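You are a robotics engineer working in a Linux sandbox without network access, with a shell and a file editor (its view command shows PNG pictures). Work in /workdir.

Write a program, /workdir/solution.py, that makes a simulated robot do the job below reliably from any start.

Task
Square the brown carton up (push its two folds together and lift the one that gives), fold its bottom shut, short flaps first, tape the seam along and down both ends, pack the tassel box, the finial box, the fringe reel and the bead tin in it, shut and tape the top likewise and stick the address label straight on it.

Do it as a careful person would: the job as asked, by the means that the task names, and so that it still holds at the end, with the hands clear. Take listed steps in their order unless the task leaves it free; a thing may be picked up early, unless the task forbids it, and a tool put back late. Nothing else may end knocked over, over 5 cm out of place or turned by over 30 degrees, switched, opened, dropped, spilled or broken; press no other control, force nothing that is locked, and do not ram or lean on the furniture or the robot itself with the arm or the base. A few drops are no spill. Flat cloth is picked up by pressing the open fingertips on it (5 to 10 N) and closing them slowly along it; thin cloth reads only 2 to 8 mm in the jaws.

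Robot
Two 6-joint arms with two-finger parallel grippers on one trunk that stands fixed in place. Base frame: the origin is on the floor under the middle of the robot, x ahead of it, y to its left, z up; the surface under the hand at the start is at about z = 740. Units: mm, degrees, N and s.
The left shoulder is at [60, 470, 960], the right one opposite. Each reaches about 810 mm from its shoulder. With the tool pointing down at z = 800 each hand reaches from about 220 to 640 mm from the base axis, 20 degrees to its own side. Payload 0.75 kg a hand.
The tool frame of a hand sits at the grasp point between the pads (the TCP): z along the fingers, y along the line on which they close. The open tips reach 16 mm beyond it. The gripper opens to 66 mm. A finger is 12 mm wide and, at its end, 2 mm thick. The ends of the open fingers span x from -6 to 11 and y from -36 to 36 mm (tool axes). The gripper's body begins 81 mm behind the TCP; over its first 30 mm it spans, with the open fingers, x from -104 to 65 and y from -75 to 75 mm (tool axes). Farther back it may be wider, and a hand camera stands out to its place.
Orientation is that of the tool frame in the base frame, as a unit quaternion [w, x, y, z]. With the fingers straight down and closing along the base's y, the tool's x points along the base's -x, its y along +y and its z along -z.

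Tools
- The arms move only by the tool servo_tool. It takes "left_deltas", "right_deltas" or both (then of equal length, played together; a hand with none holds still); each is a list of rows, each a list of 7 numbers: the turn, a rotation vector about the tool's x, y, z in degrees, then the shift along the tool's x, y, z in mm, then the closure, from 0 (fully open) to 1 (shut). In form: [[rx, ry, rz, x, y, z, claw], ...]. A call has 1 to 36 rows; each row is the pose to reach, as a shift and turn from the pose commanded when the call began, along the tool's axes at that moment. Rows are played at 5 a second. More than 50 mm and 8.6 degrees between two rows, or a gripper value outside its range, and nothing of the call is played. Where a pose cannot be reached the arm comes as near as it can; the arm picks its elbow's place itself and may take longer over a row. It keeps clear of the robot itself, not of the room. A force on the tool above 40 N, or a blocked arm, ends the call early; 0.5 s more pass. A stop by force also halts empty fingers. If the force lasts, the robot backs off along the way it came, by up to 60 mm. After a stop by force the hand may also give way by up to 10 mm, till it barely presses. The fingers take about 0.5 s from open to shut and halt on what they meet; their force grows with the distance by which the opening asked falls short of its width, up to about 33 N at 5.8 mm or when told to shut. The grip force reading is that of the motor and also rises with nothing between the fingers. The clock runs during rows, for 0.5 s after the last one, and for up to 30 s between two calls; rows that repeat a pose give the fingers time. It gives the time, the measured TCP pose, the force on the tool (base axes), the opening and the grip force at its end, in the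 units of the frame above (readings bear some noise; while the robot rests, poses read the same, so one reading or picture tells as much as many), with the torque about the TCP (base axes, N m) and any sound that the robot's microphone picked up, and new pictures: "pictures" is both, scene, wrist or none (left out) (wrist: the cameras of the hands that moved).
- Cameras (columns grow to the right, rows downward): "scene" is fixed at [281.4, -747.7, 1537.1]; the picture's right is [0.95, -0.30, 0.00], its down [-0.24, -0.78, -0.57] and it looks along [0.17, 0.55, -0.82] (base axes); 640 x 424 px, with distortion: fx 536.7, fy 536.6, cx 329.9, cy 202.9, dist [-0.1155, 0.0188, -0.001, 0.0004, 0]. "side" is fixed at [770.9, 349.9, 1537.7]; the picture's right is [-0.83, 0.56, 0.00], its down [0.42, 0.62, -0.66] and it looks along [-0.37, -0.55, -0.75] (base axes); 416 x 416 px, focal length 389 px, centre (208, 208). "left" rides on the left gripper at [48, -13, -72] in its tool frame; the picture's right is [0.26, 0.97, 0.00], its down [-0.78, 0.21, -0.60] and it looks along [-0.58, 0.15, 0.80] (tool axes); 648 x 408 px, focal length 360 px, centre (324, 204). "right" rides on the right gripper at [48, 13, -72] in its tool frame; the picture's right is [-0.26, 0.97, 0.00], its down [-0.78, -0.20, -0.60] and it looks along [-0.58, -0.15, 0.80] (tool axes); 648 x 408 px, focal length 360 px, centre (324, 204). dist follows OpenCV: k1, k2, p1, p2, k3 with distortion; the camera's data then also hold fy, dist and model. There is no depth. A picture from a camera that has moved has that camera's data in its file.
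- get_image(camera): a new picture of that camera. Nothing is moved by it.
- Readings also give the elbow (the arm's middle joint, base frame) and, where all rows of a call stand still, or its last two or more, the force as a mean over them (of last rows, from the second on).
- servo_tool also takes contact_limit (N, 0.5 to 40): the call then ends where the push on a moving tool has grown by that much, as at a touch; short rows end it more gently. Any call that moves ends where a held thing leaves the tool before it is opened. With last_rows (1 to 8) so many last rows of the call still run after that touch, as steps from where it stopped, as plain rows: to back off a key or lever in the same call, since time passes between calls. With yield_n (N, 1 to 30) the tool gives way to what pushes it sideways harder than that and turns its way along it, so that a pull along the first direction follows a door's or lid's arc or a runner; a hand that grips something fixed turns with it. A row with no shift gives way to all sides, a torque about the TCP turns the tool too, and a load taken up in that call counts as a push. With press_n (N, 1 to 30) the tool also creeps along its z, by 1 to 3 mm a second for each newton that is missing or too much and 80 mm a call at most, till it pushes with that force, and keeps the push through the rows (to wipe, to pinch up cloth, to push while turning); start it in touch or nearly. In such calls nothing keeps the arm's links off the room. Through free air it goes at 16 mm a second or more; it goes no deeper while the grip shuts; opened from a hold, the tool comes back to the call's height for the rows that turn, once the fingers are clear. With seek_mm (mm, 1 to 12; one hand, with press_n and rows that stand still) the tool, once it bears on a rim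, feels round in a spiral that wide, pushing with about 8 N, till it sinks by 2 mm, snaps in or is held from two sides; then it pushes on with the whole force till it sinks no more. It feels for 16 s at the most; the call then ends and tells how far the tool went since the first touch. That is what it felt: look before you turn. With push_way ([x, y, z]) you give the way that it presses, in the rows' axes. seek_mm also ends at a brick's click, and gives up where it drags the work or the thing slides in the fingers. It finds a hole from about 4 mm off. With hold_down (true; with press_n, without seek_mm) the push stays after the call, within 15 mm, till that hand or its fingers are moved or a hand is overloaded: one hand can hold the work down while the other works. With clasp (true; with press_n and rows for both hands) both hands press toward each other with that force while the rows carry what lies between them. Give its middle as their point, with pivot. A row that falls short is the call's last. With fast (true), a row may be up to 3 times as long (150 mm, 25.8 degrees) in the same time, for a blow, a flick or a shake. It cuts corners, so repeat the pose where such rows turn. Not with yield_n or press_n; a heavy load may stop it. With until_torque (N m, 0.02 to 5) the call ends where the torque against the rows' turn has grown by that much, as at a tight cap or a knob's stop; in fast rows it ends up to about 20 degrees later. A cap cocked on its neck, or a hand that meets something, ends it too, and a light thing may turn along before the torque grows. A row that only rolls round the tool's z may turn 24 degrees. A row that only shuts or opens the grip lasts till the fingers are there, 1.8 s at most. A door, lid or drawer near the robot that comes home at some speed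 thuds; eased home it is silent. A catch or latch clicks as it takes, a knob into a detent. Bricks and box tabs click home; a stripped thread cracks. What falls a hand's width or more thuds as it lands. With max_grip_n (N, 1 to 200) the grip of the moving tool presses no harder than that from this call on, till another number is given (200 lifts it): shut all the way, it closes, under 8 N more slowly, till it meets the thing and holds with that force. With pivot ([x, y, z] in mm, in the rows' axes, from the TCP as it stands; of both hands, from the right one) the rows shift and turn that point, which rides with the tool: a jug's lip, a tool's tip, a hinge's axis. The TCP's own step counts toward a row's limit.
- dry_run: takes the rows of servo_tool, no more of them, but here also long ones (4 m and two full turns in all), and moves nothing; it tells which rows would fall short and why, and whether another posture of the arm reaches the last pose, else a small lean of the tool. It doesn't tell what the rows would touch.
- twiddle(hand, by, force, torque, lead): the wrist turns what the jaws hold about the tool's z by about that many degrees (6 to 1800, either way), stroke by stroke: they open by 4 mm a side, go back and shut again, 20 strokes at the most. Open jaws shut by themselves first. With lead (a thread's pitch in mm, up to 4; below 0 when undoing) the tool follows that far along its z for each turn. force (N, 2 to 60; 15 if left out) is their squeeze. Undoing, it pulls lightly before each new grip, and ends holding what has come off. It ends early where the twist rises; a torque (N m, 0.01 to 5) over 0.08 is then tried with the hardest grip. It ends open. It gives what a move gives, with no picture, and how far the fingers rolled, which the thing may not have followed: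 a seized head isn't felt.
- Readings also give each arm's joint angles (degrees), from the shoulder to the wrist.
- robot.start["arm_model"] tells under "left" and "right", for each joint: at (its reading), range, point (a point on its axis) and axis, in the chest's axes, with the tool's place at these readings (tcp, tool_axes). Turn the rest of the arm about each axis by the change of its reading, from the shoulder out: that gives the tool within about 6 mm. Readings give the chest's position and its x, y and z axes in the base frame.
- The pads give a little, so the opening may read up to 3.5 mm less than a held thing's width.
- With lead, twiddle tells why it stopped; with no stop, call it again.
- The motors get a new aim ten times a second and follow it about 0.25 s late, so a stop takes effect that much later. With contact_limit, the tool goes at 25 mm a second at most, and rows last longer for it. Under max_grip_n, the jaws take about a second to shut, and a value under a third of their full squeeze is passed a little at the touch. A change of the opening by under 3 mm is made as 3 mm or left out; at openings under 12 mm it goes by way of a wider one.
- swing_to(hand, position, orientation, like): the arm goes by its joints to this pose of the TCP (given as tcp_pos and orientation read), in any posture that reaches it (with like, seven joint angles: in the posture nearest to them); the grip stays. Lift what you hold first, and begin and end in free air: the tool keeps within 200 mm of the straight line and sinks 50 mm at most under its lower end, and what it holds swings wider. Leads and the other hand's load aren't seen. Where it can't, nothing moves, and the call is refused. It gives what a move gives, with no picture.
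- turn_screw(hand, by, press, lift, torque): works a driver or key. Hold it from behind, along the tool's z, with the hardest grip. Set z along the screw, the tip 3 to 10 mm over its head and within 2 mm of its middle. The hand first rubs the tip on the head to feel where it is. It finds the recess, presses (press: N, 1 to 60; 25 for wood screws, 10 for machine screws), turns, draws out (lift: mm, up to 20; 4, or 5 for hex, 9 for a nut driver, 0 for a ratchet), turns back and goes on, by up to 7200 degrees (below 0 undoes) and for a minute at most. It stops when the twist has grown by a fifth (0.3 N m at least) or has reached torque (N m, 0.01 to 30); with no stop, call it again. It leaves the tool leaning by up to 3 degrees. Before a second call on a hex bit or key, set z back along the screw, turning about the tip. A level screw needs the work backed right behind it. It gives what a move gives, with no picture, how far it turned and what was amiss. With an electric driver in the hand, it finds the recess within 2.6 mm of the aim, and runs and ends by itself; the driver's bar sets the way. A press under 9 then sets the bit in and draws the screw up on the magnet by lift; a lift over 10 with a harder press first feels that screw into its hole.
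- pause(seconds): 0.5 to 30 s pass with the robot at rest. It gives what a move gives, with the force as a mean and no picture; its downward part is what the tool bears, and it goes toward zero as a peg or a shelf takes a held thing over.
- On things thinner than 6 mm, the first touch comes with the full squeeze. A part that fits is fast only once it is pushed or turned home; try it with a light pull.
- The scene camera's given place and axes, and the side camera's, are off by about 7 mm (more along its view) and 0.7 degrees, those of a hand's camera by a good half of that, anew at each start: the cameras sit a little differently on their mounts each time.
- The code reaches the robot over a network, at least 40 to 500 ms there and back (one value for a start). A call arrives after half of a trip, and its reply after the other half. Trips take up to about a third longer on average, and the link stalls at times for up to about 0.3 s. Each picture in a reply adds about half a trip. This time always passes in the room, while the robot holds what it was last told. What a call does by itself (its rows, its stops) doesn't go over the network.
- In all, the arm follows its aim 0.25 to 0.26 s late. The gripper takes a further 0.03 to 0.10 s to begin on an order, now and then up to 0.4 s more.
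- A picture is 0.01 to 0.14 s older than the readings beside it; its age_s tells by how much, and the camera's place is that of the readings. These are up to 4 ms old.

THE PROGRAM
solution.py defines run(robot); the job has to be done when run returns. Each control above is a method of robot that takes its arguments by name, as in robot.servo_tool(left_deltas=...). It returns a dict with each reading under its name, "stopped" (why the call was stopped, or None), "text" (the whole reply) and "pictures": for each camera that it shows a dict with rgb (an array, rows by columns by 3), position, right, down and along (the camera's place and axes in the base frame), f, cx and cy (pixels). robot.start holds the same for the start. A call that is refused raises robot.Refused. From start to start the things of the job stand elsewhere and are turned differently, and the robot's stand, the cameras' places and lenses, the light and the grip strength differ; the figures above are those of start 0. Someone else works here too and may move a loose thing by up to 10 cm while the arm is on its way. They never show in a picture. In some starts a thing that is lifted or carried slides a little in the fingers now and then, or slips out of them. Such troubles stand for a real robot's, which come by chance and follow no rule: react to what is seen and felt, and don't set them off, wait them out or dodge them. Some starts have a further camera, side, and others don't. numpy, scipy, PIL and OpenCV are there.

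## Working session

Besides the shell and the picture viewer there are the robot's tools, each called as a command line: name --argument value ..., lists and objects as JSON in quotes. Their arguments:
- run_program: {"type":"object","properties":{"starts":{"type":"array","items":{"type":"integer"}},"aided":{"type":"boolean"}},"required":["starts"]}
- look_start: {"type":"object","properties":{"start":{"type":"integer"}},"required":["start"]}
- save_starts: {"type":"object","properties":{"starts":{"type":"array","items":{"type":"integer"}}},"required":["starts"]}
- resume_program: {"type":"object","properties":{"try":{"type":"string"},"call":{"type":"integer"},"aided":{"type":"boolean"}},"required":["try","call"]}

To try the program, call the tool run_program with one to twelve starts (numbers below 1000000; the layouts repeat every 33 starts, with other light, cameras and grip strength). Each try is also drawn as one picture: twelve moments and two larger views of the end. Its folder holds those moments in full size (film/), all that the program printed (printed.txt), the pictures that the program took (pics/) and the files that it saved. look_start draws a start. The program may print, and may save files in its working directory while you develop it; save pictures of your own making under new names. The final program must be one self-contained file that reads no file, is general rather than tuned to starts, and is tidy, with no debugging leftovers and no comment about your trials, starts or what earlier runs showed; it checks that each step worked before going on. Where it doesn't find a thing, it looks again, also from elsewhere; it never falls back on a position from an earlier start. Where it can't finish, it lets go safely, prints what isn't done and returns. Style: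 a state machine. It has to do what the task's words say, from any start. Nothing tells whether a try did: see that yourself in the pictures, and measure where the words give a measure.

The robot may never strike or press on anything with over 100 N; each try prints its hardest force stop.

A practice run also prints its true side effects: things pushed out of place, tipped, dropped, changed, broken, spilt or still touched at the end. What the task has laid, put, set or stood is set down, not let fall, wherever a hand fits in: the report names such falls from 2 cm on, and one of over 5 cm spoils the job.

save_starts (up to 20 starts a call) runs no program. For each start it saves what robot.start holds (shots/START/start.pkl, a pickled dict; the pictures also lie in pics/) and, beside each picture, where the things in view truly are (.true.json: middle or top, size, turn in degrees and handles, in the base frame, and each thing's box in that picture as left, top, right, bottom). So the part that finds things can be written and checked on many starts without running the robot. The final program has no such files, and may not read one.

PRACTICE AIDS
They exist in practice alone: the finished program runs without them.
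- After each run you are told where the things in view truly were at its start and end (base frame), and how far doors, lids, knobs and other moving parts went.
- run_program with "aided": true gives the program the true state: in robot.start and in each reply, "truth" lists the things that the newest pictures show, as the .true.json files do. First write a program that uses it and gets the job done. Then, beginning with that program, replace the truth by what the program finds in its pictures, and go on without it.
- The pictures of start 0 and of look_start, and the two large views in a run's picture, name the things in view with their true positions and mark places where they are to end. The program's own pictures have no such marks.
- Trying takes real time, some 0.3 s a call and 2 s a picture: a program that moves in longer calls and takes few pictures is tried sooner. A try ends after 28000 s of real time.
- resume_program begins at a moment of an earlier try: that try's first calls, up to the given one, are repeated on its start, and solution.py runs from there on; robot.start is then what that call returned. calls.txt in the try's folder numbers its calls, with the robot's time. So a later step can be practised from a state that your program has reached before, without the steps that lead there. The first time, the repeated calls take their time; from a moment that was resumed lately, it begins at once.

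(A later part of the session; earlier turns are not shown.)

```bash
cd /workdir; sed -n 1,125p src/40_carton.py
```

```text
# ---------------------------------------------------------------- handling the carton
# The seam's frame: origin amid the upper opening at the long flaps' hinges, x along the seam, z up.

CLASP = 12.0  # N
CREASE = 9.0  # N at the fingertips that fold a long flap
HOLDING, ASTRIDE = 23.0, 42.0  # N and mm between the fingers that hold both long flaps down
SPRUNG = 50.0  # degrees at which a long flap comes to rest once it has been folded
BOTTOM_SEAM = Pose(-LONG_HINGE * UP, rot_x(180))  # in the carton's frame
TURNING_HEIGHT = 955.0  # of its middle, so that the flaps swing clear of the label's feeder
CRADLE = 22.0  # degrees from the carton's length at which a hand meets a corner


def seam_of(stance):
    return Pose(stance[:3] + LONG_HINGE * UP, rot_z(stance[3]))


def raised(way, by):
    return Way(way.pose.shifted(by * UP), gap=way.gap)


def drag_carton(robot, start, stops):
    """Presses on the flat carton and draws it over the table by way of the stops; turning it takes both hands."""
    def leg(place, height, push=0.0):
        spot = (-200 if turning else (LENGTH - FLAT_LENGTH) / 2, 0, height)
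        ways = {"right": Way(on_table(*place) @ tip_at(spot, aim(30 - start[2], 0)), OPENING, -push * UP),
                "left": stop_way(on_table(*place), -30, height - 3, push)}
        return {name: ways[name] for name in HANDS if turning or name == "right"}

    left, end = robot.left, stops[-1]
    q = left.best_track([stop_way(on_table(*start), -30).pose])[0]
    left_fits = min(left.room(q), robot.clearance(left, q, leave_out=("carton", "table"))) > 5
    turning = left_fits and abs(end[2] - start[2]) > 3
    outline = (leg(start, 60), leg(start, 10), leg(end, 10))
    robot.travel(**{name: [ways[name] for ways in outline] for name in outline[0]})
    robot.move(leg(start, 11), leg(start, 9, 9), *(leg(stop, 9, 9) for stop in stops), leg(end, 14), speed=60, spin=15)
    robot.move(leg(end, 70))


def stop_way(place, out=0.0, height=0.0, down=0.0, push=0.0):
    """The left hand as a stop at the lying carton's left fold."""
    pose = tip_at(place((LENGTH / 2 + 2 + out, 0, 3 + height)), aim(-85, 38, -90))
    return Way(pose, 0, -down * UP - push * place.R[:, 0])


def fold_point(angle, inset, up):
    """A point by the lying carton's right fold, with the wall at an angle."""
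    c, s = cos_sin(angle)
    return vec(inset - LENGTH / 2 - WIDTH * c, 0, WIDTH * s + up - 2)


def start_folds(robot, place, wall, force):
    """Pushes the folds together and lifts the right one, till the creases have given.

    Only a push that goes through the creases opens them, so the left fingertip
    stands on the table and the right fingers are rocked as they push.
    """
    def fold(angle, inset=0.0, lean=0.0, push=0.0, up=0.0):
        return Way(place @ tip_at(fold_point(angle, inset - 4, up), aim(0, lean, 90)), 0, push * place.R[:, 0])

    right = robot.right
    rising = [fold(angle, np.interp(angle, (20, 80), (0, 12)), -5, np.interp(angle, (20, 30, 50), (force, 13, 5)), -4)
              for angle in range(22, 83, 5)]
    robot.travel(left=[stop_way(place, 20, 60), stop_way(place)],
                 right=[fold(wall, -20, 5, up=60), fold(wall), *rising])
    robot.move({"left": stop_way(place, 11, 16), "right": fold(wall, -20, 5, up=16), "speed": 90},
               {"left": stop_way(place, 6), "right": fold(wall, -18, 5)}, {"left": stop_way(place)},
               {"left": stop_way(place, down=12), "rows": 3}, {"right": fold(wall, 4, 6)},
               {"left": stop_way(place, 0, 0, 12, 0.85 * force), "right": fold(wall, 0, 6, force), "rows": 5}, speed=40)
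    robot.go(right, fold(wall + 7, 0, 6, force), fold(wall + 11, 0, -11, force),
             fold(wall + 14, 0, 2, force), speed=30, spin=12)
    robot.move({"right": rising[0]}, {"left": stop_way(place, 0, 0, 12, 4), "right": rising[1]},
               *({"right": way} for way in rising[2:6]), speed=60)
    given = (right.aimed.p - right.pose.p) @ place.R[:, 0] < 15
    back = rising[6:] + rising[:4:-1] if given else rising[4::-1] + [fold(wall)]
    robot.go(right, *(Way(way.pose) for way in back), speed=100)
    robot.move({"left": stop_way(place, 8, 15), "right": Way(right.aimed.shifted(-(10 + 50 * given) * place.R[:, 0]))},
               {"left": stop_way(place, 30, 80), "right": Way(fold(wall, -20, up=150).pose)}, speed=100)


def square_carton(robot, place, wall):
    """Takes the right fold between the fingertips and lifts it well past upright, as the creases spring back."""
    def fold(angle, inset, up, lean=25.0, push=0.0):
        axes = aim(0, lean, 90)
        point = fold_point(angle, inset, up) + 30 * np.sign(axes[2, 1]) * axes[:, 1]
        return Way(place @ tip_at(point, axes), 60, -push * UP)

    left, right = robot.left, robot.right
    lifting = [fold(angle, 12, -4) for angle in np.linspace(wall + 4, 92, 14)]
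    over = [fold(92, 8, -10, 10, 10), *(fold(angle, 8, 3, 3, 10) for angle in (100, 108, 116, 124, 131))]
    robot.travel(left=[stop_way(place, 20, 60), stop_way(place)], right=[fold(wall, -20, 60), *lifting, *over])
    robot.move({"left": stop_way(place, 11, 16), "right": fold(wall, -20, 16), "speed": 90},
               {"left": stop_way(place, 8), "right": fold(wall, -16, -5)},
               {"left": stop_way(place, 2), "right": fold(wall, 0, -5)},
               {"left": stop_way(place, 2, 0, 6), "right": fold(wall, 10, -5)}, speed=40)
    robot.go(right, *lifting[:2], speed=40)
    robot.go(right, *lifting[2:], over[0], speed=90)
    robot.go(left, stop_way(place, 8, 8), stop_way(place, 60, 30), stop_way(place, 100, 150))
    robot.go(right, *over[1:], speed=70)
    robot.go(right, *(over[-1].pose.shifted(place.R @ step) for step in ((-5, 0, 0), (-70, 0, 50), (-110, 0, 100))),
             speed=80)


def carry_carton(robot, start, end, height, way, styles, force, wide=25.0):
    """Takes the carton between both hands from one stance to the other; each hand holds in the style that suits it."""
    def worth(arm, style):
        track = arm.best_track([way(arm, carton, 0, *style) for carton in (first, *between[::2], last)])
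        free = min(robot.clearance(arm, q, leave_out=("carton",)) for q in track)
        measures = vec(arm.track_room(track), 0.7 * free, np.abs(track[:, 4]).min() - 5)
        return min(*measures, 15) + np.minimum(measures, 40).sum() / 100

    def both(carton, push=0.0, out=0.0, **pace):
        poses = {name: way(arm, carton, out, *chosen[name]) for name, arm in robot.arms.items()}
        across = unit(poses["right"]((0, 0, TIP)) - poses["left"]((0, 0, TIP)))
        return {"left": Way(poses["left"], OPENING, push * across),
                "right": Way(poses["right"], OPENING, -push * across), **pace}

    first, last = pose_of(start), pose_of(end)
    count = int(np.max(np.abs(end - start) / (14, 14, np.inf, 5.5, 5.5))) + 2
    between = [pose_of(vec(x, y, height, yaw, roll)) for x, y, _, yaw, roll in np.linspace(start, end, count)]
    chosen = {name: max(styles, key=lambda style: worth(arm, style)) for name, arm in robot.arms.items()}
    carrying = [both(carton, force) for carton in between]
    robot.travel(**{name: [leg[name] for leg in (both(first, out=wide), *carrying, both(last))] for name in HANDS})
    robot.move(both(first, speed=40), both(first, force, rows=3), both(between[0], force, speed=80), *carrying[1:],
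               both(last.shifted(min(height - end[2], 15) * UP), force, speed=100), both(last, force, speed=30),
               both(last, rows=3), both(last, out=25, speed=50))
```

run_program --starts '[23,26,56,59,57,58,60,61,62,63]'

```text
start 23: the program ran to its end; ended at 367 s after 161 calls; force stops 0; side effects: none; picture: runs/077_start23/film.png
truly, at the start (base frame, mm): brown carton middle [497.0, -246.0, 742.0], turned -117.0 degrees; tassel box middle [335.0, -30.0, 755.0], turned -139.0 degrees; brown carton inside top [457.0, -226.0, 828.0], turned -117.0 degrees; finial box middle [332.0, 206.0, 757.0], turned 67.0 degrees; fringe reel middle [471.0, -45.0, 759.0], turned -33.0 degrees; bead tin middle [544.0, 176.0, 757.0], turned 83.0 degrees; address label middle [597.0, 9.0, 815.0], turned -109.0 degrees; brown carton front bottom flap middle [413.0, -204.0, 742.0], turned to 0.0 degrees (shut 90.0, open 0.0); brown carton left bottom flap middle [432.0, -175.0, 749.0], turned to 0.0 degrees (shut 90.0, open 0.0); brown carton back bottom flap middle [336.0, -356.0, 752.0], turned to 0.0 degrees (shut 90.0, open 0.0); brown carton left wall middle [512.0, -215.0, 749.0], turned to 2.0 degrees (shut 90.0, open 0.0); brown carton right bottom flap middle [324.0, -389.0, 745.0], turned to -0.0 degrees (shut 90.0, open 0.0); brown carton back wall middle [420.0, -398.0, 752.0], turned to 178.0 degrees (shut 90.0, open 0.0); brown carton right wall middle [404.0, -430.0, 745.0], turned to 2.0 degrees (shut 90.0, open 0.0); brown carton left top flap middle [593.0, -255.0, 749.0], turned to 0.0 degrees (shut 90.0, open 0.0); brown carton front top flap middle [580.0, -289.0, 742.0], turned to 0.0 degrees (shut 90.0,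 open 0.0)
truly, at the end (base frame, mm): brown carton middle [408.0, -199.0, 742.0], turned -122.0 degrees; tassel box middle [474.0, 121.0, 755.0], turned -38.0 degrees; brown carton inside top [370.0, -176.0, 828.0], turned -122.0 degrees; finial box middle [332.0, 206.0, 757.0], turned 67.0 degrees; fringe reel middle [421.0, 193.0, 759.0], turned 27.0 degrees; bead tin middle [544.0, 176.0, 757.0], turned 83.0 degrees; address label middle [675.0, 62.0, 775.0], turned -107.0 degrees; red tape gun middle [497.0, -671.0, 769.0], turned 13.0 degrees; brown carton right top flap middle [377.0, -421.0, 745.0], turned to -0.0 degrees (shut 90.0, open 0.0); brown carton back top flap middle [399.0, -393.0, 752.0], turned to 0.0 degrees (shut 90.0, open 0.0); brown carton right wall middle [300.0, -374.0, 745.0], turned to 2.0 degrees (shut 90.0, open 0.0); brown carton back wall middle [319.0, -344.0, 752.0], turned to 178.0 degrees (shut 90.0, open 0.0); brown carton right bottom flap middle [224.0, -327.0, 745.0], turned to -0.0 degrees (shut 90.0, open 0.0); brown carton back bottom flap middle [239.0, -295.0, 752.0], turned to 0.0 degrees (shut 90.0, open 0.0)
truly, parts that move: brown carton front bottom flap turns from 90 (shut) to 0 (open) degrees: 0 at the start, 0 to 0 on the way, 0 at the end; brown carton left bottom flap turns from 90 (shut) to 0 (open) degrees: 0 at the start, 0 to 0 on the way, 0 at the end; brown carton back bottom flap turns from 90 (shut) to 0 (open) degrees: 0 at the start, 0 to 0 on the way, 0 at the end; brown carton left wall turns from 90 (shut) to 0 (open) degrees: 2 at the start, 2 to 2 on the way, 2 at the end; brown carton right bottom flap turns from 90 (shut) to 0 (open) degrees: -0 at the start, -0 to -0 on the way, -0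 at the end; brown carton back wall turns from 90 (shut) to 0 (open) degrees: 178 at the start, 178 to 178 on the way, 178 at the end; brown carton right wall turns from 90 (shut) to 0 (open) degrees: 2 at the start, 2 to 2 on the way, 2 at the end; brown carton left top flap turns from 90 (shut) to 0 (open) degrees: 0 at the start, 0 to 0 on the way, 0 at the end

start 26: the program ran to its end; ended at 933 s after 345 calls; force stops 0; side effects: none; picture: runs/077_start26/film.png
truly, at the start (base frame, mm): brown carton middle [427.0, -145.0, 742.0], turned -72.0 degrees; tassel box middle [332.0, 132.0, 755.0], turned 83.0 degrees; brown carton inside top [385.0, -159.0, 828.0], turned -72.0 degrees; finial box middle [415.0, 180.0, 757.0], turned -78.0 degrees; fringe reel middle [423.0, 72.0, 759.0], turned -78.0 degrees; bead tin middle [374.0, 295.0, 757.0], turned -62.0 degrees; address label middle [576.0, 162.0, 815.0], turned -78.0 degrees; brown carton left bottom flap middle [331.0, -139.0, 749.0], turned to 0.0 degrees (shut 90.0, open 0.0); brown carton left wall middle [416.0, -112.0, 749.0], turned to 2.0 degrees (shut 90.0, open 0.0); brown carton front bottom flap middle [338.0, -174.0, 742.0], turned to 0.0 degrees (shut 90.0, open 0.0); brown carton left top flap middle [502.0, -84.0, 749.0], turned to 0.0 degrees (shut 90.0, open 0.0); brown carton front top flap middle [516.0, -117.0, 742.0], turned to 0.0 degrees (shut 90.0, open 0.0); brown carton back bottom flap middle [390.0, -336.0, 752.0], turned to 0.0 degrees (shut 90.0, open 0.0); brown carton back wall middle [479.0, -307.0, 752.0], turned to 178.0 degrees (shut 90.0, open 0.0); brown carton right bottom flap middle [404.0, -368.0, 745.0], turned to -0.0 degrees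 (shut 90.0, open 0.0); brown carton right wall middle [490.0, -341.0, 745.0], turned to 2.0 degrees (shut 90.0, open 0.0)
truly, at the end (base frame, mm): brown carton middle [458.0, -99.0, 792.0], turned -44.0 degrees; tassel box middle [422.0, -135.0, 762.0], turned 135.0 degrees; brown carton inside top [397.0, -161.0, 748.0], turned -44.0 degrees; finial box middle [369.0, -188.0, 763.0], turned -42.0 degrees; fringe reel middle [418.0, -138.0, 796.0], turned -78.0 degrees; bead tin middle [355.0, -198.0, 797.0], turned -107.0 degrees; address label middle [414.0, -125.0, 845.0], turned -134.0 degrees; brown carton right top flap middle [453.0, -213.0, 839.0], turned to 90.1 degrees (shut 90.0, open 0.0); brown carton back top flap middle [363.0, -189.0, 843.0], turned to 90.3 degrees (shut 90.0, open 0.0); brown carton right wall middle [483.0, -244.0, 792.0], turned to 91.7 degrees (shut 90.0, open 0.0); brown carton back wall middle [333.0, -219.0, 792.0], turned to 88.3 degrees (shut 90.0, open 0.0); red tape gun middle [588.0, -534.0, 769.0], turned 14.0 degrees; label feeder middle [601.0, 167.0, 777.0], turned -78.0 degrees; brown carton front top flap middle [428.0, -130.0, 843.0], turned to 90.3 degrees (shut 90.0, open 0.0); brown carton left top flap middle [338.0, -105.0, 837.0], turned to 92.5 degrees (shut 90.0, open 0.0); brown carton back bottom flap middle [363.0, -189.0, 742.0], turned to 90.0 degrees (shut 90.0, open 0.0)
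truly, parts that move: brown carton left bottom flap turns from 90 (shut) to 0 (open) degrees: 0 at the start, 0 to 167.7 on the way, 89.7 at the end; brown carton left wall turns from 90 (shut) to 0 (open) degrees: 2 at the start, 2 to 135 on the way, 91.7 at the end; brown carton front bottom flap turns from 90 (shut) to 0 (open) degrees: 0 at the start, 0 to 90.3 on the way, 90 at the end; brown carton left top flap turns from 90 (shut) to 0 (open) degrees: 0 at the start, 0 to 167.3 on the way, 92.5 at the end; brown carton front top flap turns from 90 (shut) to 0 (open) degrees: 0 at the start, 0 to 90.3 on the way, 90.3 at the end; brown carton back bottom flap turns from 90 (shut) to 0 (open) degrees: 0 at the start, 0 to 90.3 on the way, 90 at the end; brown carton back wall turns from 90 (shut) to 0 (open) degrees: 178 at the start, 45 to 178 on the way, 88.3 at the end; brown carton right bottom flap turns from 90 (shut) to 0 (open) degrees: -0 at the start, -0 to 159.1 on the way, 89.7 at the end

start 56: the program ran to its end; ended at 837 s after 350 calls; force stops 0; side effects: none; picture: runs/077_start56/film.png
truly, at the start (base frame, mm): brown carton middle [496.0, -247.0, 742.0], turned -117.0 degrees; tassel box middle [335.0, -30.0, 755.0], turned -139.0 degrees; brown carton inside top [457.0, -227.0, 828.0], turned -117.0 degrees; finial box middle [332.0, 206.0, 757.0], turned 67.0 degrees; fringe reel middle [471.0, -45.0, 759.0], turned -34.0 degrees; bead tin middle [544.0, 176.0, 757.0], turned 83.0 degrees; address label middle [597.0, 9.0, 815.0], turned -109.0 degrees; brown carton left bottom flap middle [432.0, -175.0, 749.0], turned to 0.0 degrees (shut 90.0, open 0.0); brown carton front bottom flap middle [413.0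, -204.0, 742.0], turned to 0.0 degrees (shut 90.0, open 0.0); brown carton left wall middle [512.0, -215.0, 749.0], turned to 2.0 degrees (shut 90.0, open 0.0); brown carton back bottom flap middle [336.0, -356.0, 752.0], turned to 0.0 degrees (shut 90.0, open 0.0); brown carton back wall middle [420.0, -398.0, 752.0], turned to 178.0 degrees (shut 90.0, open 0.0); brown carton left top flap middle [593.0, -256.0, 749.0], turned to 0.0 degrees (shut 90.0, open 0.0); brown carton front top flap middle [580.0, -289.0, 742.0], turned to 0.0 degrees (shut 90.0, open 0.0); brown carton right wall middle [404.0, -430.0, 745.0], turned to 2.0 degrees (shut 90.0, open 0.0); brown carton back top flap middle [504.0, -441.0, 752.0], turned to 0.0 degrees (shut 90.0, open 0.0)
truly, at the end (base frame, mm): brown carton middle [452.0, -96.0, 792.0], turned -45.0 degrees; tassel box middle [417.0, -131.0, 762.0], turned -47.0 degrees; brown carton inside top [390.0, -157.0, 748.0], turned -45.0 degrees; finial box middle [361.0, -180.0, 763.0], turned -48.0 degrees; fringe reel middle [413.0, -131.0, 796.0], turned 7.0 degrees; address label middle [409.0, -120.0, 845.0], turned -135.0 degrees; brown carton right top flap middle [445.0, -210.0, 839.0], turned to 90.0 degrees (shut 90.0, open 0.0); brown carton back top flap middle [356.0, -185.0, 843.0], turned to 90.3 degrees (shut 90.0, open 0.0); brown carton right wall middle [475.0, -242.0, 792.0], turned to 91.4 degrees (shut 90.0, open 0.0); brown carton back wall middle [326.0, -215.0, 792.0], turned to 88.6 degrees (shut 90.0, open 0.0); brown carton front top flap middle [421.0, -126.0, 843.0], turned to 90.3 degrees (shut 90.0, open 0.0); red tape gun middle [501.0, -673.0, 769.0], turned 13.0 degrees; brown carton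 left top flap middle [333.0, -100.0, 838.0], turned to 91.4 degrees (shut 90.0, open 0.0); brown carton back bottom flap middle [356.0, -185.0, 742.0], turned to 90.0 degrees (shut 90.0, open 0.0)
truly, parts that move: brown carton left bottom flap turns from 90 (shut) to 0 (open) degrees: 0 at the start, 0 to 167.8 on the way, 89.7 at the end; brown carton front bottom flap turns from 90 (shut) to 0 (open) degrees: 0 at the start, 0 to 90.3 on the way, 90 at the end; brown carton left wall turns from 90 (shut) to 0 (open) degrees: 2 at the start, 2 to 135 on the way, 91.4 at the end; brown carton back bottom flap turns from 90 (shut) to 0 (open) degrees: 0 at the start, 0 to 90.3 on the way, 90 at the end; brown carton back wall turns from 90 (shut) to 0 (open) degrees: 178 at the start, 45 to 178 on the way, 88.6 at the end; brown carton left top flap turns from 90 (shut) to 0 (open) degrees: 0 at the start, 0 to 167.7 on the way, 91.4 at the end; brown carton front top flap turns from 90 (shut) to 0 (open) degrees: 0 at the start, -0.1 to 90.3 on the way, 90.3 at the end; brown carton right wall turns from 90 (shut) to 0 (open) degrees: 2 at the start, 2 to 135 on the way, 91.4 at the end

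start 59: the program ran to its end; ended at 835 s after 328 calls; force stops 0; side effects: none; picture: runs/077_start59/film.png
truly, at the start (base frame, mm): brown carton middle [427.0, -145.0, 742.0], turned -72.0 degrees; tassel box middle [332.0, 132.0, 755.0], turned 83.0 degrees; brown carton inside top [385.0, -159.0, 828.0], turned -72.0 degrees; finial box middle [415.0, 180.0, 757.0], turned -78.0 degrees; fringe reel middle [423.0, 72.0, 759.0], turned -78.0 degrees; bead tin middle [374.0, 295.0, 757.0], turned -62.0 degrees; address label middle [576.0, 162.0, 815.0], turned -78.0 degrees; brown carton left bottom flap middle [331.0, -139.0, 749.0], turned to 0.0 degrees (shut 90.0, open 0.0); brown carton front bottom flap middle [338.0, -174.0, 742.0], turned to 0.0 degrees (shut 90.0, open 0.0); brown carton left wall middle [416.0, -112.0, 749.0], turned to 2.0 degrees (shut 90.0, open 0.0); label feeder middle [601.0, 167.0, 777.0], turned -78.0 degrees; brown carton left top flap middle [502.0, -84.0, 749.0], turned to 0.0 degrees (shut 90.0, open 0.0); brown carton back bottom flap middle [390.0, -336.0, 752.0], turned to 0.0 degrees (shut 90.0, open 0.0); brown carton front top flap middle [516.0, -117.0, 742.0], turned to 0.0 degrees (shut 90.0, open 0.0); brown carton back wall middle [479.0, -307.0, 752.0], turned to 178.0 degrees (shut 90.0, open 0.0); brown carton right bottom flap middle [404.0, -368.0, 745.0], turned to -0.0 degrees (shut 90.0, open 0.0)
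truly, at the end (base frame, mm): brown carton middle [457.0, -93.0, 792.0], turned -43.0 degrees; tassel box middle [423.0, -130.0, 762.0], turned 135.0 degrees; brown carton inside top [397.0, -156.0, 748.0], turned -43.0 degrees; finial box middle [368.0, -184.0, 763.0], turned -46.0 degrees; fringe reel middle [421.0, -132.0, 796.0], turned -77.0 degrees; address label middle [417.0, -117.0, 845.0], turned -133.0 degrees; brown carton right top flap middle [454.0, -207.0, 839.0], turned to 90.0 degrees (shut 90.0, open 0.0); brown carton back top flap middle [364.0, -184.0, 843.0], turned to 90.3 degrees (shut 90.0, open 0.0); brown carton back wall middle [334.0, -216.0, 792.0], turned to 88.5 degrees (shut 90.0, open 0.0); brown carton right wall middle [484.0, -238.0, 792.0], turned to 91.5 degrees (shut 90.0, open 0.0); red tape gun middle [582.0, -534.0, 769.0], turned 14.0 degrees; label feeder middle [601.0, 167.0, 777.0], turned -78.0 degrees; brown carton front top flap middle [427.0, -124.0, 843.0], turned to 90.3 degrees (shut 90.0, open 0.0); brown carton left top flap middle [338.0, -101.0, 838.0], turned to 91.9 degrees (shut 90.0, open 0.0); brown carton back bottom flap middle [364.0, -184.0, 742.0], turned to 90.0 degrees (shut 90.0, open 0.0)
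truly, parts that move: brown carton left bottom flap turns from 90 (shut) to 0 (open) degrees: 0 at the start, 0 to 167.6 on the way, 89.7 at the end; brown carton front bottom flap turns from 90 (shut) to 0 (open) degrees: 0 at the start, 0 to 90.3 on the way, 90 at the end; brown carton left wall turns from 90 (shut) to 0 (open) degrees: 2 at the start, 2 to 135 on the way, 91.5 at the end; brown carton left top flap turns from 90 (shut) to 0 (open) degrees: 0 at the start, 0 to 167.7 on the way, 91.9 at the end; brown carton back bottom flap turns from 90 (shut) to 0 (open) degrees: 0 at the start, 0 to 90.3 on the way, 90 at the end; brown carton front top flap turns from 90 (shut) to 0 (open) degrees: 0 at the start, 0 to 90.3 on the way, 90.3 at the end; brown carton back wall turns from 90 (shut) to 0 (open) degrees: 178 at the start, 45 to 178 on the way, 88.5 at the end; brown carton right bottom flap turns from 90 (shut) to 0 (open) degrees: -0 at the start, -0 to 159 on the way, 89.7 at the end

start 57: the program ran to its end; ended at 1183 s after 509 calls; force stops 0; side effects: none; picture: runs/077_start57/film.png
truly, at the start (base frame, mm): brown carton middle [428.0, -124.0, 742.0], turned -53.0 degrees; tassel box middle [323.0, 69.0, 755.0], turned -7.0 degrees; brown carton inside top [392.0, -151.0, 828.0], turned -53.0 degrees; finial box middle [342.0, 225.0, 757.0], turned -44.0 degrees; fringe reel middle [454.0, 134.0, 759.0], turned 110.0 degrees; bead tin middle [508.0, 231.0, 757.0], turned 77.0 degrees; address label middle [566.0, 109.0, 815.0], turned -112.0 degrees; brown carton left bottom flap middle [334.0, -150.0, 749.0], turned to 0.0 degrees (shut 90.0, open 0.0); brown carton front bottom flap middle [352.0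, -180.0, 742.0], turned to 0.0 degrees (shut 90.0, open 0.0); brown carton left wall middle [407.0, -96.0, 749.0], turned to 2.0 degrees (shut 90.0, open 0.0); brown carton left top flap middle [479.0, -42.0, 749.0], turned to 0.0 degrees (shut 90.0, open 0.0); brown carton front top flap middle [503.0, -68.0, 742.0], turned to 0.0 degrees (shut 90.0, open 0.0); brown carton back bottom flap middle [454.0, -317.0, 752.0], turned to 0.0 degrees (shut 90.0, open 0.0); brown carton back wall middle [529.0, -260.0, 752.0], turned to 178.0 degrees (shut 90.0, open 0.0); label feeder middle [590.0, 99.0, 777.0], turned -112.0 degrees; brown carton back top flap middle [604.0, -204.0, 752.0], turned to 0.0 degrees (shut 90.0, open 0.0)
truly, at the end (base frame, mm): brown carton middle [447.0, -94.0, 792.0], turned -47.0 degrees; tassel box middle [418.0, -127.0, 762.0], turned -52.0 degrees; brown carton inside top [384.0, -153.0, 748.0], turned -47.0 degrees; finial box middle [357.0, -178.0, 763.0], turned -47.0 degrees; fringe reel middle [412.0, -122.0, 796.0], turned 90.0 degrees; bead tin middle [355.0, -182.0, 797.0], turned 64.0 degrees; address label middle [403.0, -116.0, 845.0], turned -137.0 degrees; brown carton right top flap middle [438.0, -208.0, 839.0], turned to 90.0 degrees (shut 90.0, open 0.0); brown carton back top flap middle [350.0, -180.0, 843.0], turned to 90.2 degrees (shut 90.0, open 0.0); red tape gun middle [511.0, -503.0, 769.0], turned 10.0 degrees; brown carton right wall middle [466.0, -241.0, 792.0], turned to 91.4 degrees (shut 90.0, open 0.0); brown carton back wall middle [318.0, -210.0, 792.0], turned to 88.6 degrees (shut 90.0, open 0.0); brown carton front top flap middle [416.0, -124.0, 843.0], turned to 90.3 degrees (shut 90.0,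 open 0.0); brown carton left top flap middle [328.0, -95.0, 838.0], turned to 91.4 degrees (shut 90.0, open 0.0)
truly, parts that move: brown carton left bottom flap turns from 90 (shut) to 0 (open) degrees: 0 at the start, 0 to 168.1 on the way, 89.7 at the end; brown carton front bottom flap turns from 90 (shut) to 0 (open) degrees: 0 at the start, 0 to 90.3 on the way, 90 at the end; brown carton left wall turns from 90 (shut) to 0 (open) degrees: 2 at the start, 2 to 135 on the way, 91.4 at the end; brown carton left top flap turns from 90 (shut) to 0 (open) degrees: 0 at the start, 0 to 168.1 on the way, 91.4 at the end; brown carton front top flap turns from 90 (shut) to 0 (open) degrees: 0 at the start, 0 to 90.3 on the way, 90.3 at the end; brown carton back bottom flap turns from 90 (shut) to 0 (open) degrees: 0 at the start, 0 to 90.3 on the way, 90 at the end; brown carton back wall turns from 90 (shut) to 0 (open) degrees: 178 at the start, 45 to 178 on the way, 88.6 at the end; brown carton back top flap turns from 90 (shut) to 0 (open) degrees: 0 at the start, -3.5 to 90.3 on the way, 90.2 at the end

start 58: the program ran to its end; ended at 1000 s after 364 calls; force stops 0; side effects: none; picture: runs/077_start58/film.png
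truly, at the start (base frame, mm): brown carton middle [499.0, -219.0, 742.0], turned -82.0 degrees; tassel box middle [427.0, -43.0, 755.0], turned 4.0 degrees; brown carton inside top [455.0, -225.0, 828.0], turned -82.0 degrees; finial box middle [363.0, 68.0, 757.0], turned -5.0 degrees; fringe reel middle [467.0, 58.0, 759.0], turned -42.0 degrees; bead tin middle [448.0, 163.0, 757.0], turned 58.0 degrees; address label middle [568.0, 107.0, 815.0], turned -94.0 degrees; pale spindle middle [510.0, 754.0, 791.0], turned -90.0 degrees; bulb block middle [405.0, 780.0, 751.0], turned -90.0 degrees; pale spindle middle [510.0, 802.0, 791.0], turned -90.0 degrees; pale spindle middle [510.0, 850.0, 791.0], turned -90.0 degrees; brown carton left bottom flap middle [406.0, -196.0, 749.0], turned to 0.0 degrees (shut 90.0, open 0.0); spindle rack middle [510.0, 850.0, 750.0], turned -90.0 degrees; brown carton front bottom flap middle [406.0, -231.0, 742.0], turned to 0.0 degrees (shut 90.0, open 0.0); pale spindle middle [510.0, 898.0, 791.0], turned -90.0 degrees; brown carton left wall middle [495.0, -184.0, 749.0], turned to 2.0 degrees (shut 90.0, open 0.0)
truly, at the end (base frame, mm): brown carton middle [446.0, -93.0, 792.0], turned -43.0 degrees; tassel box middle [407.0, -130.0, 762.0], turned 137.0 degrees; brown carton inside top [386.0, -157.0, 748.0], turned -43.0 degrees; finial box middle [358.0, -182.0, 763.0], turned -47.0 degrees; fringe reel middle [410.0, -131.0, 796.0], turned -39.0 degrees; bead tin middle [354.0, -185.0, 797.0], turned 69.0 degrees; address label middle [402.0, -117.0, 845.0], turned -133.0 degrees; brown carton right top flap middle [443.0, -207.0, 839.0], turned to 90.0 degrees (shut 90.0, open 0.0); brown carton back top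 flap middle [352.0, -184.0, 843.0], turned to 90.3 degrees (shut 90.0, open 0.0); brown carton back wall middle [322.0, -216.0, 792.0], turned to 88.0 degrees (shut 90.0, open 0.0); brown carton right wall middle [473.0, -238.0, 792.0], turned to 92.0 degrees (shut 90.0, open 0.0); brown carton front top flap middle [416.0, -125.0, 843.0], turned to 90.3 degrees (shut 90.0, open 0.0); brown carton left top flap middle [326.0, -102.0, 837.0], turned to 92.5 degrees (shut 90.0, open 0.0); brown carton right bottom flap middle [443.0, -207.0, 745.0], turned to 89.7 degrees (shut 90.0, open 0.0); brown carton back bottom flap middle [352.0, -184.0, 742.0], turned to 90.0 degrees (shut 90.0, open 0.0)
truly, parts that move: brown carton left bottom flap turns from 90 (shut) to 0 (open) degrees: 0 at the start, 0 to 167.7 on the way, 89.7 at the end; brown carton front bottom flap turns from 90 (shut) to 0 (open) degrees: 0 at the start, 0 to 90.3 on the way, 90 at the end; brown carton left wall turns from 90 (shut) to 0 (open) degrees: 2 at the start, 2 to 135 on the way, 92 at the end; brown carton left top flap turns from 90 (shut) to 0 (open) degrees: 0 at the start, 0 to 167.5 on the way, 92.5 at the end; brown carton front top flap turns from 90 (shut) to 0 (open) degrees: 0 at the start, 0 to 90.3 on the way, 90.3 at the end; brown carton back wall turns from 90 (shut) to 0 (open) degrees: 178 at the start, 45 to 178 on the way, 88 at the end; brown carton back bottom flap turns from 90 (shut) to 0 (open) degrees: 0 at the start, 0 to 90.3 on the way, 90 at the end; brown carton right wall turns from 90 (shut) to 0 (open) degrees: 2 at the start, 2 to 135 on the way, 92 at the end

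start 60: the program ran to its end; ended at 811 s after 342 calls; force stops 0; side effects: none; picture: runs/077_start60/film.png
truly, at the start (base frame, mm): brown carton middle [485.0, -65.0, 742.0], turned -90.0 degrees; tassel box middle [370.0, 140.0, 755.0], turned -2.0 degrees; brown carton inside top [440.0, -65.0, 828.0], turned -90.0 degrees; finial box middle [375.0, 242.0, 757.0], turned 161.0 degrees; fringe reel middle [391.0, 317.0, 759.0], turned 93.0 degrees; bead tin middle [496.0, 156.0, 757.0], turned -42.0 degrees; address label middle [590.0, 180.0, 815.0], turned -90.0 degrees; label feeder middle [616.0, 180.0, 777.0], turned -90.0 degrees; brown carton left bottom flap middle [395.0, -30.0, 749.0], turned to 0.0 degrees (shut 90.0, open 0.0); brown carton front bottom flap middle [391.0, -65.0, 742.0], turned to 0.0 degrees (shut 90.0, open 0.0); brown carton left wall middle [485.0, -30.0, 749.0], turned to 2.0 degrees (shut 90.0, open 0.0); brown carton back bottom flap middle [391.0, -235.0, 752.0], turned to 0.0 degrees (shut 90.0, open 0.0); brown carton right bottom flap middle [395.0, -270.0, 745.0], turned to -0.0 degrees (shut 90.0, open 0.0); brown carton left top flap middle [575.0, -30.0, 749.0], turned to 0.0 degrees (shut 90.0, open 0.0); brown carton back wall middle [485.0, -235.0, 752.0], turned to 178.0 degrees (shut 90.0, open 0.0); brown carton right wall middle [485.0, -270.0, 745.0], turned to 2.0 degrees (shut 90.0, open 0.0)
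truly, at the end (base frame, mm): brown carton middle [456.0, -95.0, 792.0], turned -44.0 degrees; tassel box middle [439.0, -116.0, 762.0], turned -45.0 degrees; brown carton inside top [396.0, -158.0, 748.0], turned -44.0 degrees; finial box middle [367.0, -185.0, 763.0], turned 136.0 degrees; fringe reel middle [428.0, -125.0, 796.0], turned 36.0 degrees; bead tin middle [365.0, -185.0, 797.0], turned -72.0 degrees; address label middle [411.0, -122.0, 845.0], turned -134.0 degrees; brown carton right top flap middle [452.0, -210.0, 839.0], turned to 90.1 degrees (shut 90.0, open 0.0); brown carton back top flap middle [362.0, -186.0, 843.0], turned to 90.3 degrees (shut 90.0, open 0.0); red tape gun middle [512.0, -486.0, 769.0], turned 4.0 degrees; brown carton back wall middle [332.0, -217.0, 792.0], turned to 88.5 degrees (shut 90.0, open 0.0); brown carton right wall middle [482.0, -241.0, 792.0], turned to 91.5 degrees (shut 90.0, open 0.0); label feeder middle [616.0, 180.0, 777.0], turned -90.0 degrees; brown carton front top flap middle [426.0, -126.0, 843.0], turned to 90.3 degrees (shut 90.0, open 0.0); brown carton left top flap middle [337.0, -102.0, 838.0], turned to 91.4 degrees (shut 90.0, open 0.0)
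truly, parts that move: brown carton left bottom flap turns from 90 (shut) to 0 (open) degrees: 0 at the start, 0 to 167.5 on the way, 89.7 at the end; brown carton front bottom flap turns from 90 (shut) to 0 (open) degrees: 0 at the start, 0 to 90.3 on the way, 90 at the end; brown carton left wall turns from 90 (shut) to 0 (open) degrees: 2 at the start, 2 to 135 on the way, 91.5 at the end; brown carton back bottom flap turns from 90 (shut) to 0 (open) degrees: 0 at the start, 0 to 90.3 on the way, 90 at the end; brown carton right bottom flap turns from 90 (shut) to 0 (open) degrees: -0 at the start, -0 to 159.2 on the way, 89.7 at the end; brown carton left top flap turns from 90 (shut) to 0 (open) degrees: 0 at the start, 0 to 167.6 on the way, 91.4 at the end; brown carton back wall turns from 90 (shut) to 0 (open) degrees: 178 at the start, 45 to 178 on the way, 88.5 at the end; brown carton right wall turns from 90 (shut) to 0 (open) degrees: 2 at the start, 2 to 135 on the way, 91.5 at the end

start 61: the program ran to its end; ended at 848 s after 345 calls; force stops 0; side effects: none; picture: runs/077_start61/film.png
truly, at the start (base frame, mm): brown carton middle [403.0, -65.0, 742.0], turned -101.0 degrees; tassel box middle [431.0, 427.0, 755.0], turned -74.0 degrees; brown carton inside top [359.0, -56.0, 828.0], turned -101.0 degrees; finial box middle [323.0, 230.0, 757.0], turned 92.0 degrees; fringe reel middle [439.0, 157.0, 759.0], turned -64.0 degrees; bead tin middle [446.0, 307.0, 757.0], turned -159.0 degrees; address label middle [555.0, 230.0, 815.0], turned -110.0 degrees; brown carton front bottom flap middle [311.0, -46.0, 742.0], turned to 0.0 degrees (shut 90.0, open 0.0); brown carton left bottom flap middle [322.0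, -12.0, 749.0], turned to 0.0 degrees (shut 90.0, open 0.0); brown carton left wall middle [410.0, -30.0, 749.0], turned to 2.0 degrees (shut 90.0, open 0.0); brown carton back bottom flap middle [277.0, -212.0, 752.0], turned to 0.0 degrees (shut 90.0, open 0.0); brown carton back wall middle [369.0, -231.0, 752.0], turned to 178.0 degrees (shut 90.0, open 0.0); brown carton left top flap middle [498.0, -48.0, 749.0], turned to 0.0 degrees (shut 90.0, open 0.0); brown carton front top flap middle [495.0, -83.0, 742.0], turned to 0.0 degrees (shut 90.0, open 0.0); label feeder middle [579.0, 222.0, 777.0], turned -110.0 degrees; brown carton back top flap middle [461.0, -250.0, 752.0], turned to 0.0 degrees (shut 90.0, open 0.0)
truly, at the end (base frame, mm): brown carton middle [447.0, -77.0, 792.0], turned -45.0 degrees; tassel box middle [421.0, -106.0, 762.0], turned -46.0 degrees; brown carton inside top [386.0, -139.0, 748.0], turned -45.0 degrees; finial box middle [361.0, -167.0, 763.0], turned 136.0 degrees; fringe reel middle [421.0, -106.0, 796.0], turned -156.0 degrees; bead tin middle [354.0, -163.0, 797.0], turned 171.0 degrees; address label middle [405.0, -100.0, 845.0], turned -135.0 degrees; red tape gun middle [421.0, -461.0, 769.0], turned 3.0 degrees; brown carton right top flap middle [441.0, -192.0, 839.0], turned to 90.0 degrees (shut 90.0, open 0.0); brown carton back top flap middle [352.0, -167.0, 843.0], turned to 90.3 degrees (shut 90.0, open 0.0); label feeder middle [579.0, 222.0, 777.0], turned -110.0 degrees; brown carton right wall middle [471.0, -223.0, 792.0], turned to 91.5 degrees (shut 90.0, open 0.0); brown carton back wall middle [321.0, -198.0, 792.0], turned to 88.5 degrees (shut 90.0, open 0.0); brown carton front top flap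 middle [416.0, -108.0, 843.0], turned to 90.3 degrees (shut 90.0, open 0.0); brown carton left top flap middle [327.0, -83.0, 838.0], turned to 91.7 degrees (shut 90.0, open 0.0); brown carton back bottom flap middle [352.0, -167.0, 742.0], turned to 90.0 degrees (shut 90.0, open 0.0)
truly, parts that move: brown carton front bottom flap turns from 90 (shut) to 0 (open) degrees: 0 at the start, 0 to 90.3 on the way, 90 at the end; brown carton left bottom flap turns from 90 (shut) to 0 (open) degrees: 0 at the start, 0 to 168 on the way, 89.7 at the end; brown carton left wall turns from 90 (shut) to 0 (open) degrees: 2 at the start, 2 to 135 on the way, 91.5 at the end; brown carton back bottom flap turns from 90 (shut) to 0 (open) degrees: 0 at the start, 0 to 90.3 on the way, 90 at the end; brown carton back wall turns from 90 (shut) to 0 (open) degrees: 178 at the start, 45 to 178 on the way, 88.5 at the end; brown carton left top flap turns from 90 (shut) to 0 (open) degrees: 0 at the start, 0 to 167.7 on the way, 91.7 at the end; brown carton front top flap turns from 90 (shut) to 0 (open) degrees: 0 at the start, 0 to 90.3 on the way, 90.3 at the end; brown carton back top flap turns from 90 (shut) to 0 (open) degrees: 0 at the start, -3.5 to 90.3 on the way, 90.3 at the end

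start 62: the program ran to its end; ended at 886 s after 394 calls; force stops 0; side effects: none; picture: runs/077_start62/film.png
truly, at the start (base frame, mm): tassel box middle [322.0, -16.0, 755.0], turned -108.0 degrees; brown carton inside top [435.0, -248.0, 828.0], turned -94.0 degrees; finial box middle [421.0, 93.0, 757.0], turned -32.0 degrees; fringe reel middle [488.0, -47.0, 759.0], turned -94.0 degrees; bead tin middle [423.0, 197.0, 757.0], turned -37.0 degrees; address label middle [516.0, 68.0, 815.0], turned -86.0 degrees; brown carton back bottom flap middle [375.0, -414.0, 752.0], turned to 0.0 degrees (shut 90.0, open 0.0); brown carton back wall middle [469.0, -421.0, 752.0], turned to 178.0 degrees (shut 90.0, open 0.0); brown carton front bottom flap middle [386.0, -245.0, 742.0], turned to 0.0 degrees (shut 90.0, open 0.0); brown carton right bottom flap middle [376.0, -450.0, 745.0], turned to -0.0 degrees (shut 90.0, open 0.0); brown carton left bottom flap middle [392.0, -210.0, 749.0], turned to 0.0 degrees (shut 90.0, open 0.0); brown carton right wall middle [466.0, -456.0, 745.0], turned to 2.0 degrees (shut 90.0, open 0.0); brown carton left wall middle [482.0, -216.0, 749.0], turned to 2.0 degrees (shut 90.0, open 0.0); brown carton back top flap middle [562.0, -427.0, 752.0], turned to 0.0 degrees (shut 90.0, open 0.0); brown carton front top flap middle [573.0, -257.0, 742.0], turned to 0.0 degrees (shut 90.0, open 0.0); brown carton right top flap middle [556.0, -462.0, 745.0], turned to -0.0 degrees (shut 90.0, open 0.0)
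truly, at the end (base frame, mm): brown carton middle [457.0, -99.0, 792.0], turned -44.0 degrees; tassel box middle [429.0, -129.0, 762.0], turned -46.0 degrees; brown carton inside top [397.0, -162.0, 748.0], turned -44.0 degrees; finial box middle [371.0, -192.0, 763.0], turned -42.0 degrees; fringe reel middle [426.0, -140.0, 796.0], turned -156.0 degrees; bead tin middle [362.0, -198.0, 797.0], turned -51.0 degrees; address label middle [416.0, -124.0, 845.0], turned -134.0 degrees; brown carton right top flap middle [452.0, -215.0, 839.0], turned to 90.0 degrees (shut 90.0, open 0.0); brown carton back top flap middle [364.0, -190.0, 843.0], turned to 90.3 degrees (shut 90.0, open 0.0); brown carton back wall middle [333.0, -221.0, 792.0], turned to 88.8 degrees (shut 90.0, open 0.0); brown carton right wall middle [483.0, -245.0, 792.0], turned to 91.2 degrees (shut 90.0, open 0.0); brown carton front top flap middle [427.0, -130.0, 843.0], turned to 90.3 degrees (shut 90.0, open 0.0); brown carton left top flap middle [338.0, -106.0, 838.0], turned to 91.1 degrees (shut 90.0, open 0.0); label feeder middle [542.0, 70.0, 777.0], turned -86.0 degrees; brown carton right bottom flap middle [452.0, -215.0, 745.0], turned to 89.7 degrees (shut 90.0, open 0.0); red tape gun middle [543.0, -664.0, 769.0], turned -10.0 degrees
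truly, parts that move: brown carton back bottom flap turns from 90 (shut) to 0 (open) degrees: 0 at the start, 0 to 90.3 on the way, 90 at the end; brown carton back wall turns from 90 (shut) to 0 (open) degrees: 178 at the start, 45 to 178 on the way, 88.8 at the end; brown carton front bottom flap turns from 90 (shut) to 0 (open) degrees: 0 at the start, 0 to 90.3 on the way, 90 at the end; brown carton right bottom flap turns from 90 (shut) to 0 (open) degrees: -0 at the start, -0 to 159.2 on the way, 89.7 at the end; brown carton left bottom flap turns from 90 (shut) to 0 (open) degrees: 0 at the start, 0 to 167.6 on the way, 89.7 at the end; brown carton right wall turns from 90 (shut) to 0 (open) degrees: 2 at the start, 2 to 135 on the way, 91.2 at the end; brown carton left wall turns from 90 (shut) to 0 (open) degrees: 2 at the start, 2 to 135 on the way, 91.2 at the end; brown carton back top flap turns from 90 (shut) to 0 (open) degrees: 0 at the start, -4.5 to 90.3 on the way, 90.3 at the end

start 63: the program ran to its end; ended at 869 s after 366 calls; force stops 0; side effects: none; picture: runs/077_start63/film.png
truly, at the start (base frame, mm): brown carton middle [507.0, -44.0, 742.0], turned -97.0 degrees; tassel box middle [316.0, 107.0, 755.0], turned 5.0 degrees; brown carton inside top [462.0, -38.0, 828.0], turned -97.0 degrees; finial box middle [303.0, 250.0, 757.0], turned 81.0 degrees; fringe reel middle [420.0, 164.0, 759.0], turned -91.0 degrees; bead tin middle [430.0, 266.0, 757.0], turned 96.0 degrees; address label middle [525.0, 174.0, 815.0], turned -89.0 degrees; label feeder middle [551.0, 174.0, 777.0], turned -89.0 degrees; brown carton left bottom flap middle [422.0, 2.0, 749.0], turned to 0.0 degrees (shut 90.0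, open 0.0); brown carton front bottom flap middle [414.0, -32.0, 742.0], turned to 0.0 degrees (shut 90.0, open 0.0); brown carton back bottom flap middle [392.0, -200.0, 752.0], turned to 0.0 degrees (shut 90.0, open 0.0); brown carton left wall middle [511.0, -9.0, 749.0], turned to 2.0 degrees (shut 90.0, open 0.0); brown carton right bottom flap middle [392.0, -236.0, 745.0], turned to -0.0 degrees (shut 90.0, open 0.0); brown carton back wall middle [485.0, -212.0, 752.0], turned to 178.0 degrees (shut 90.0, open 0.0); brown carton left top flap middle [600.0, -20.0, 749.0], turned to 0.0 degrees (shut 90.0, open 0.0); brown carton right wall middle [481.0, -247.0, 745.0], turned to 2.0 degrees (shut 90.0, open 0.0)
truly, at the end (base frame, mm): brown carton middle [447.0, -102.0, 792.0], turned -47.0 degrees; tassel box middle [415.0, -133.0, 762.0], turned -49.0 degrees; brown carton inside top [383.0, -161.0, 748.0], turned -47.0 degrees; finial box middle [355.0, -185.0, 763.0], turned 132.0 degrees; fringe reel middle [413.0, -131.0, 796.0], turned -97.0 degrees; bead tin middle [352.0, -188.0, 797.0], turned 92.0 degrees; address label middle [406.0, -122.0, 845.0], turned -137.0 degrees; red tape gun middle [440.0, -533.0, 769.0], turned -17.0 degrees; brown carton right top flap middle [436.0, -216.0, 839.0], turned to 90.0 degrees (shut 90.0, open 0.0); brown carton back top flap middle [348.0, -187.0, 843.0], turned to 90.3 degrees (shut 90.0, open 0.0); label feeder middle [551.0, 174.0, 777.0], turned -89.0 degrees; brown carton right wall middle [464.0, -249.0, 792.0], turned to 91.4 degrees (shut 90.0, open 0.0); brown carton back wall middle [316.0, -217.0, 792.0], turned to 88.6 degrees (shut 90.0, open 0.0); brown carton front top flap middle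 [415.0, -131.0, 843.0], turned to 90.3 degrees (shut 90.0, open 0.0); brown carton left top flap middle [327.0, -102.0, 838.0], turned to 91.3 degrees (shut 90.0, open 0.0); brown carton back bottom flap middle [348.0, -187.0, 742.0], turned to 90.0 degrees (shut 90.0, open 0.0)
truly, parts that move: brown carton left bottom flap turns from 90 (shut) to 0 (open) degrees: 0 at the start, 0 to 167.7 on the way, 89.7 at the end; brown carton front bottom flap turns from 90 (shut) to 0 (open) degrees: 0 at the start, 0 to 90.3 on the way, 90 at the end; brown carton back bottom flap turns from 90 (shut) to 0 (open) degrees: 0 at the start, 0 to 90.3 on the way, 90 at the end; brown carton left wall turns from 90 (shut) to 0 (open) degrees: 2 at the start, 2 to 135 on the way, 91.4 at the end; brown carton right bottom flap turns from 90 (shut) to 0 (open) degrees: -0 at the start, -0 to 159.2 on the way, 89.7 at the end; brown carton back wall turns from 90 (shut) to 0 (open) degrees: 178 at the start, 45 to 178 on the way, 88.6 at the end; brown carton left top flap turns from 90 (shut) to 0 (open) degrees: 0 at the start, 0 to 167.6 on the way, 91.3 at the end; brown carton right wall turns from 90 (shut) to 0 (open) degrees: 2 at the start, 2 to 135 on the way, 91.4 at the end
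```

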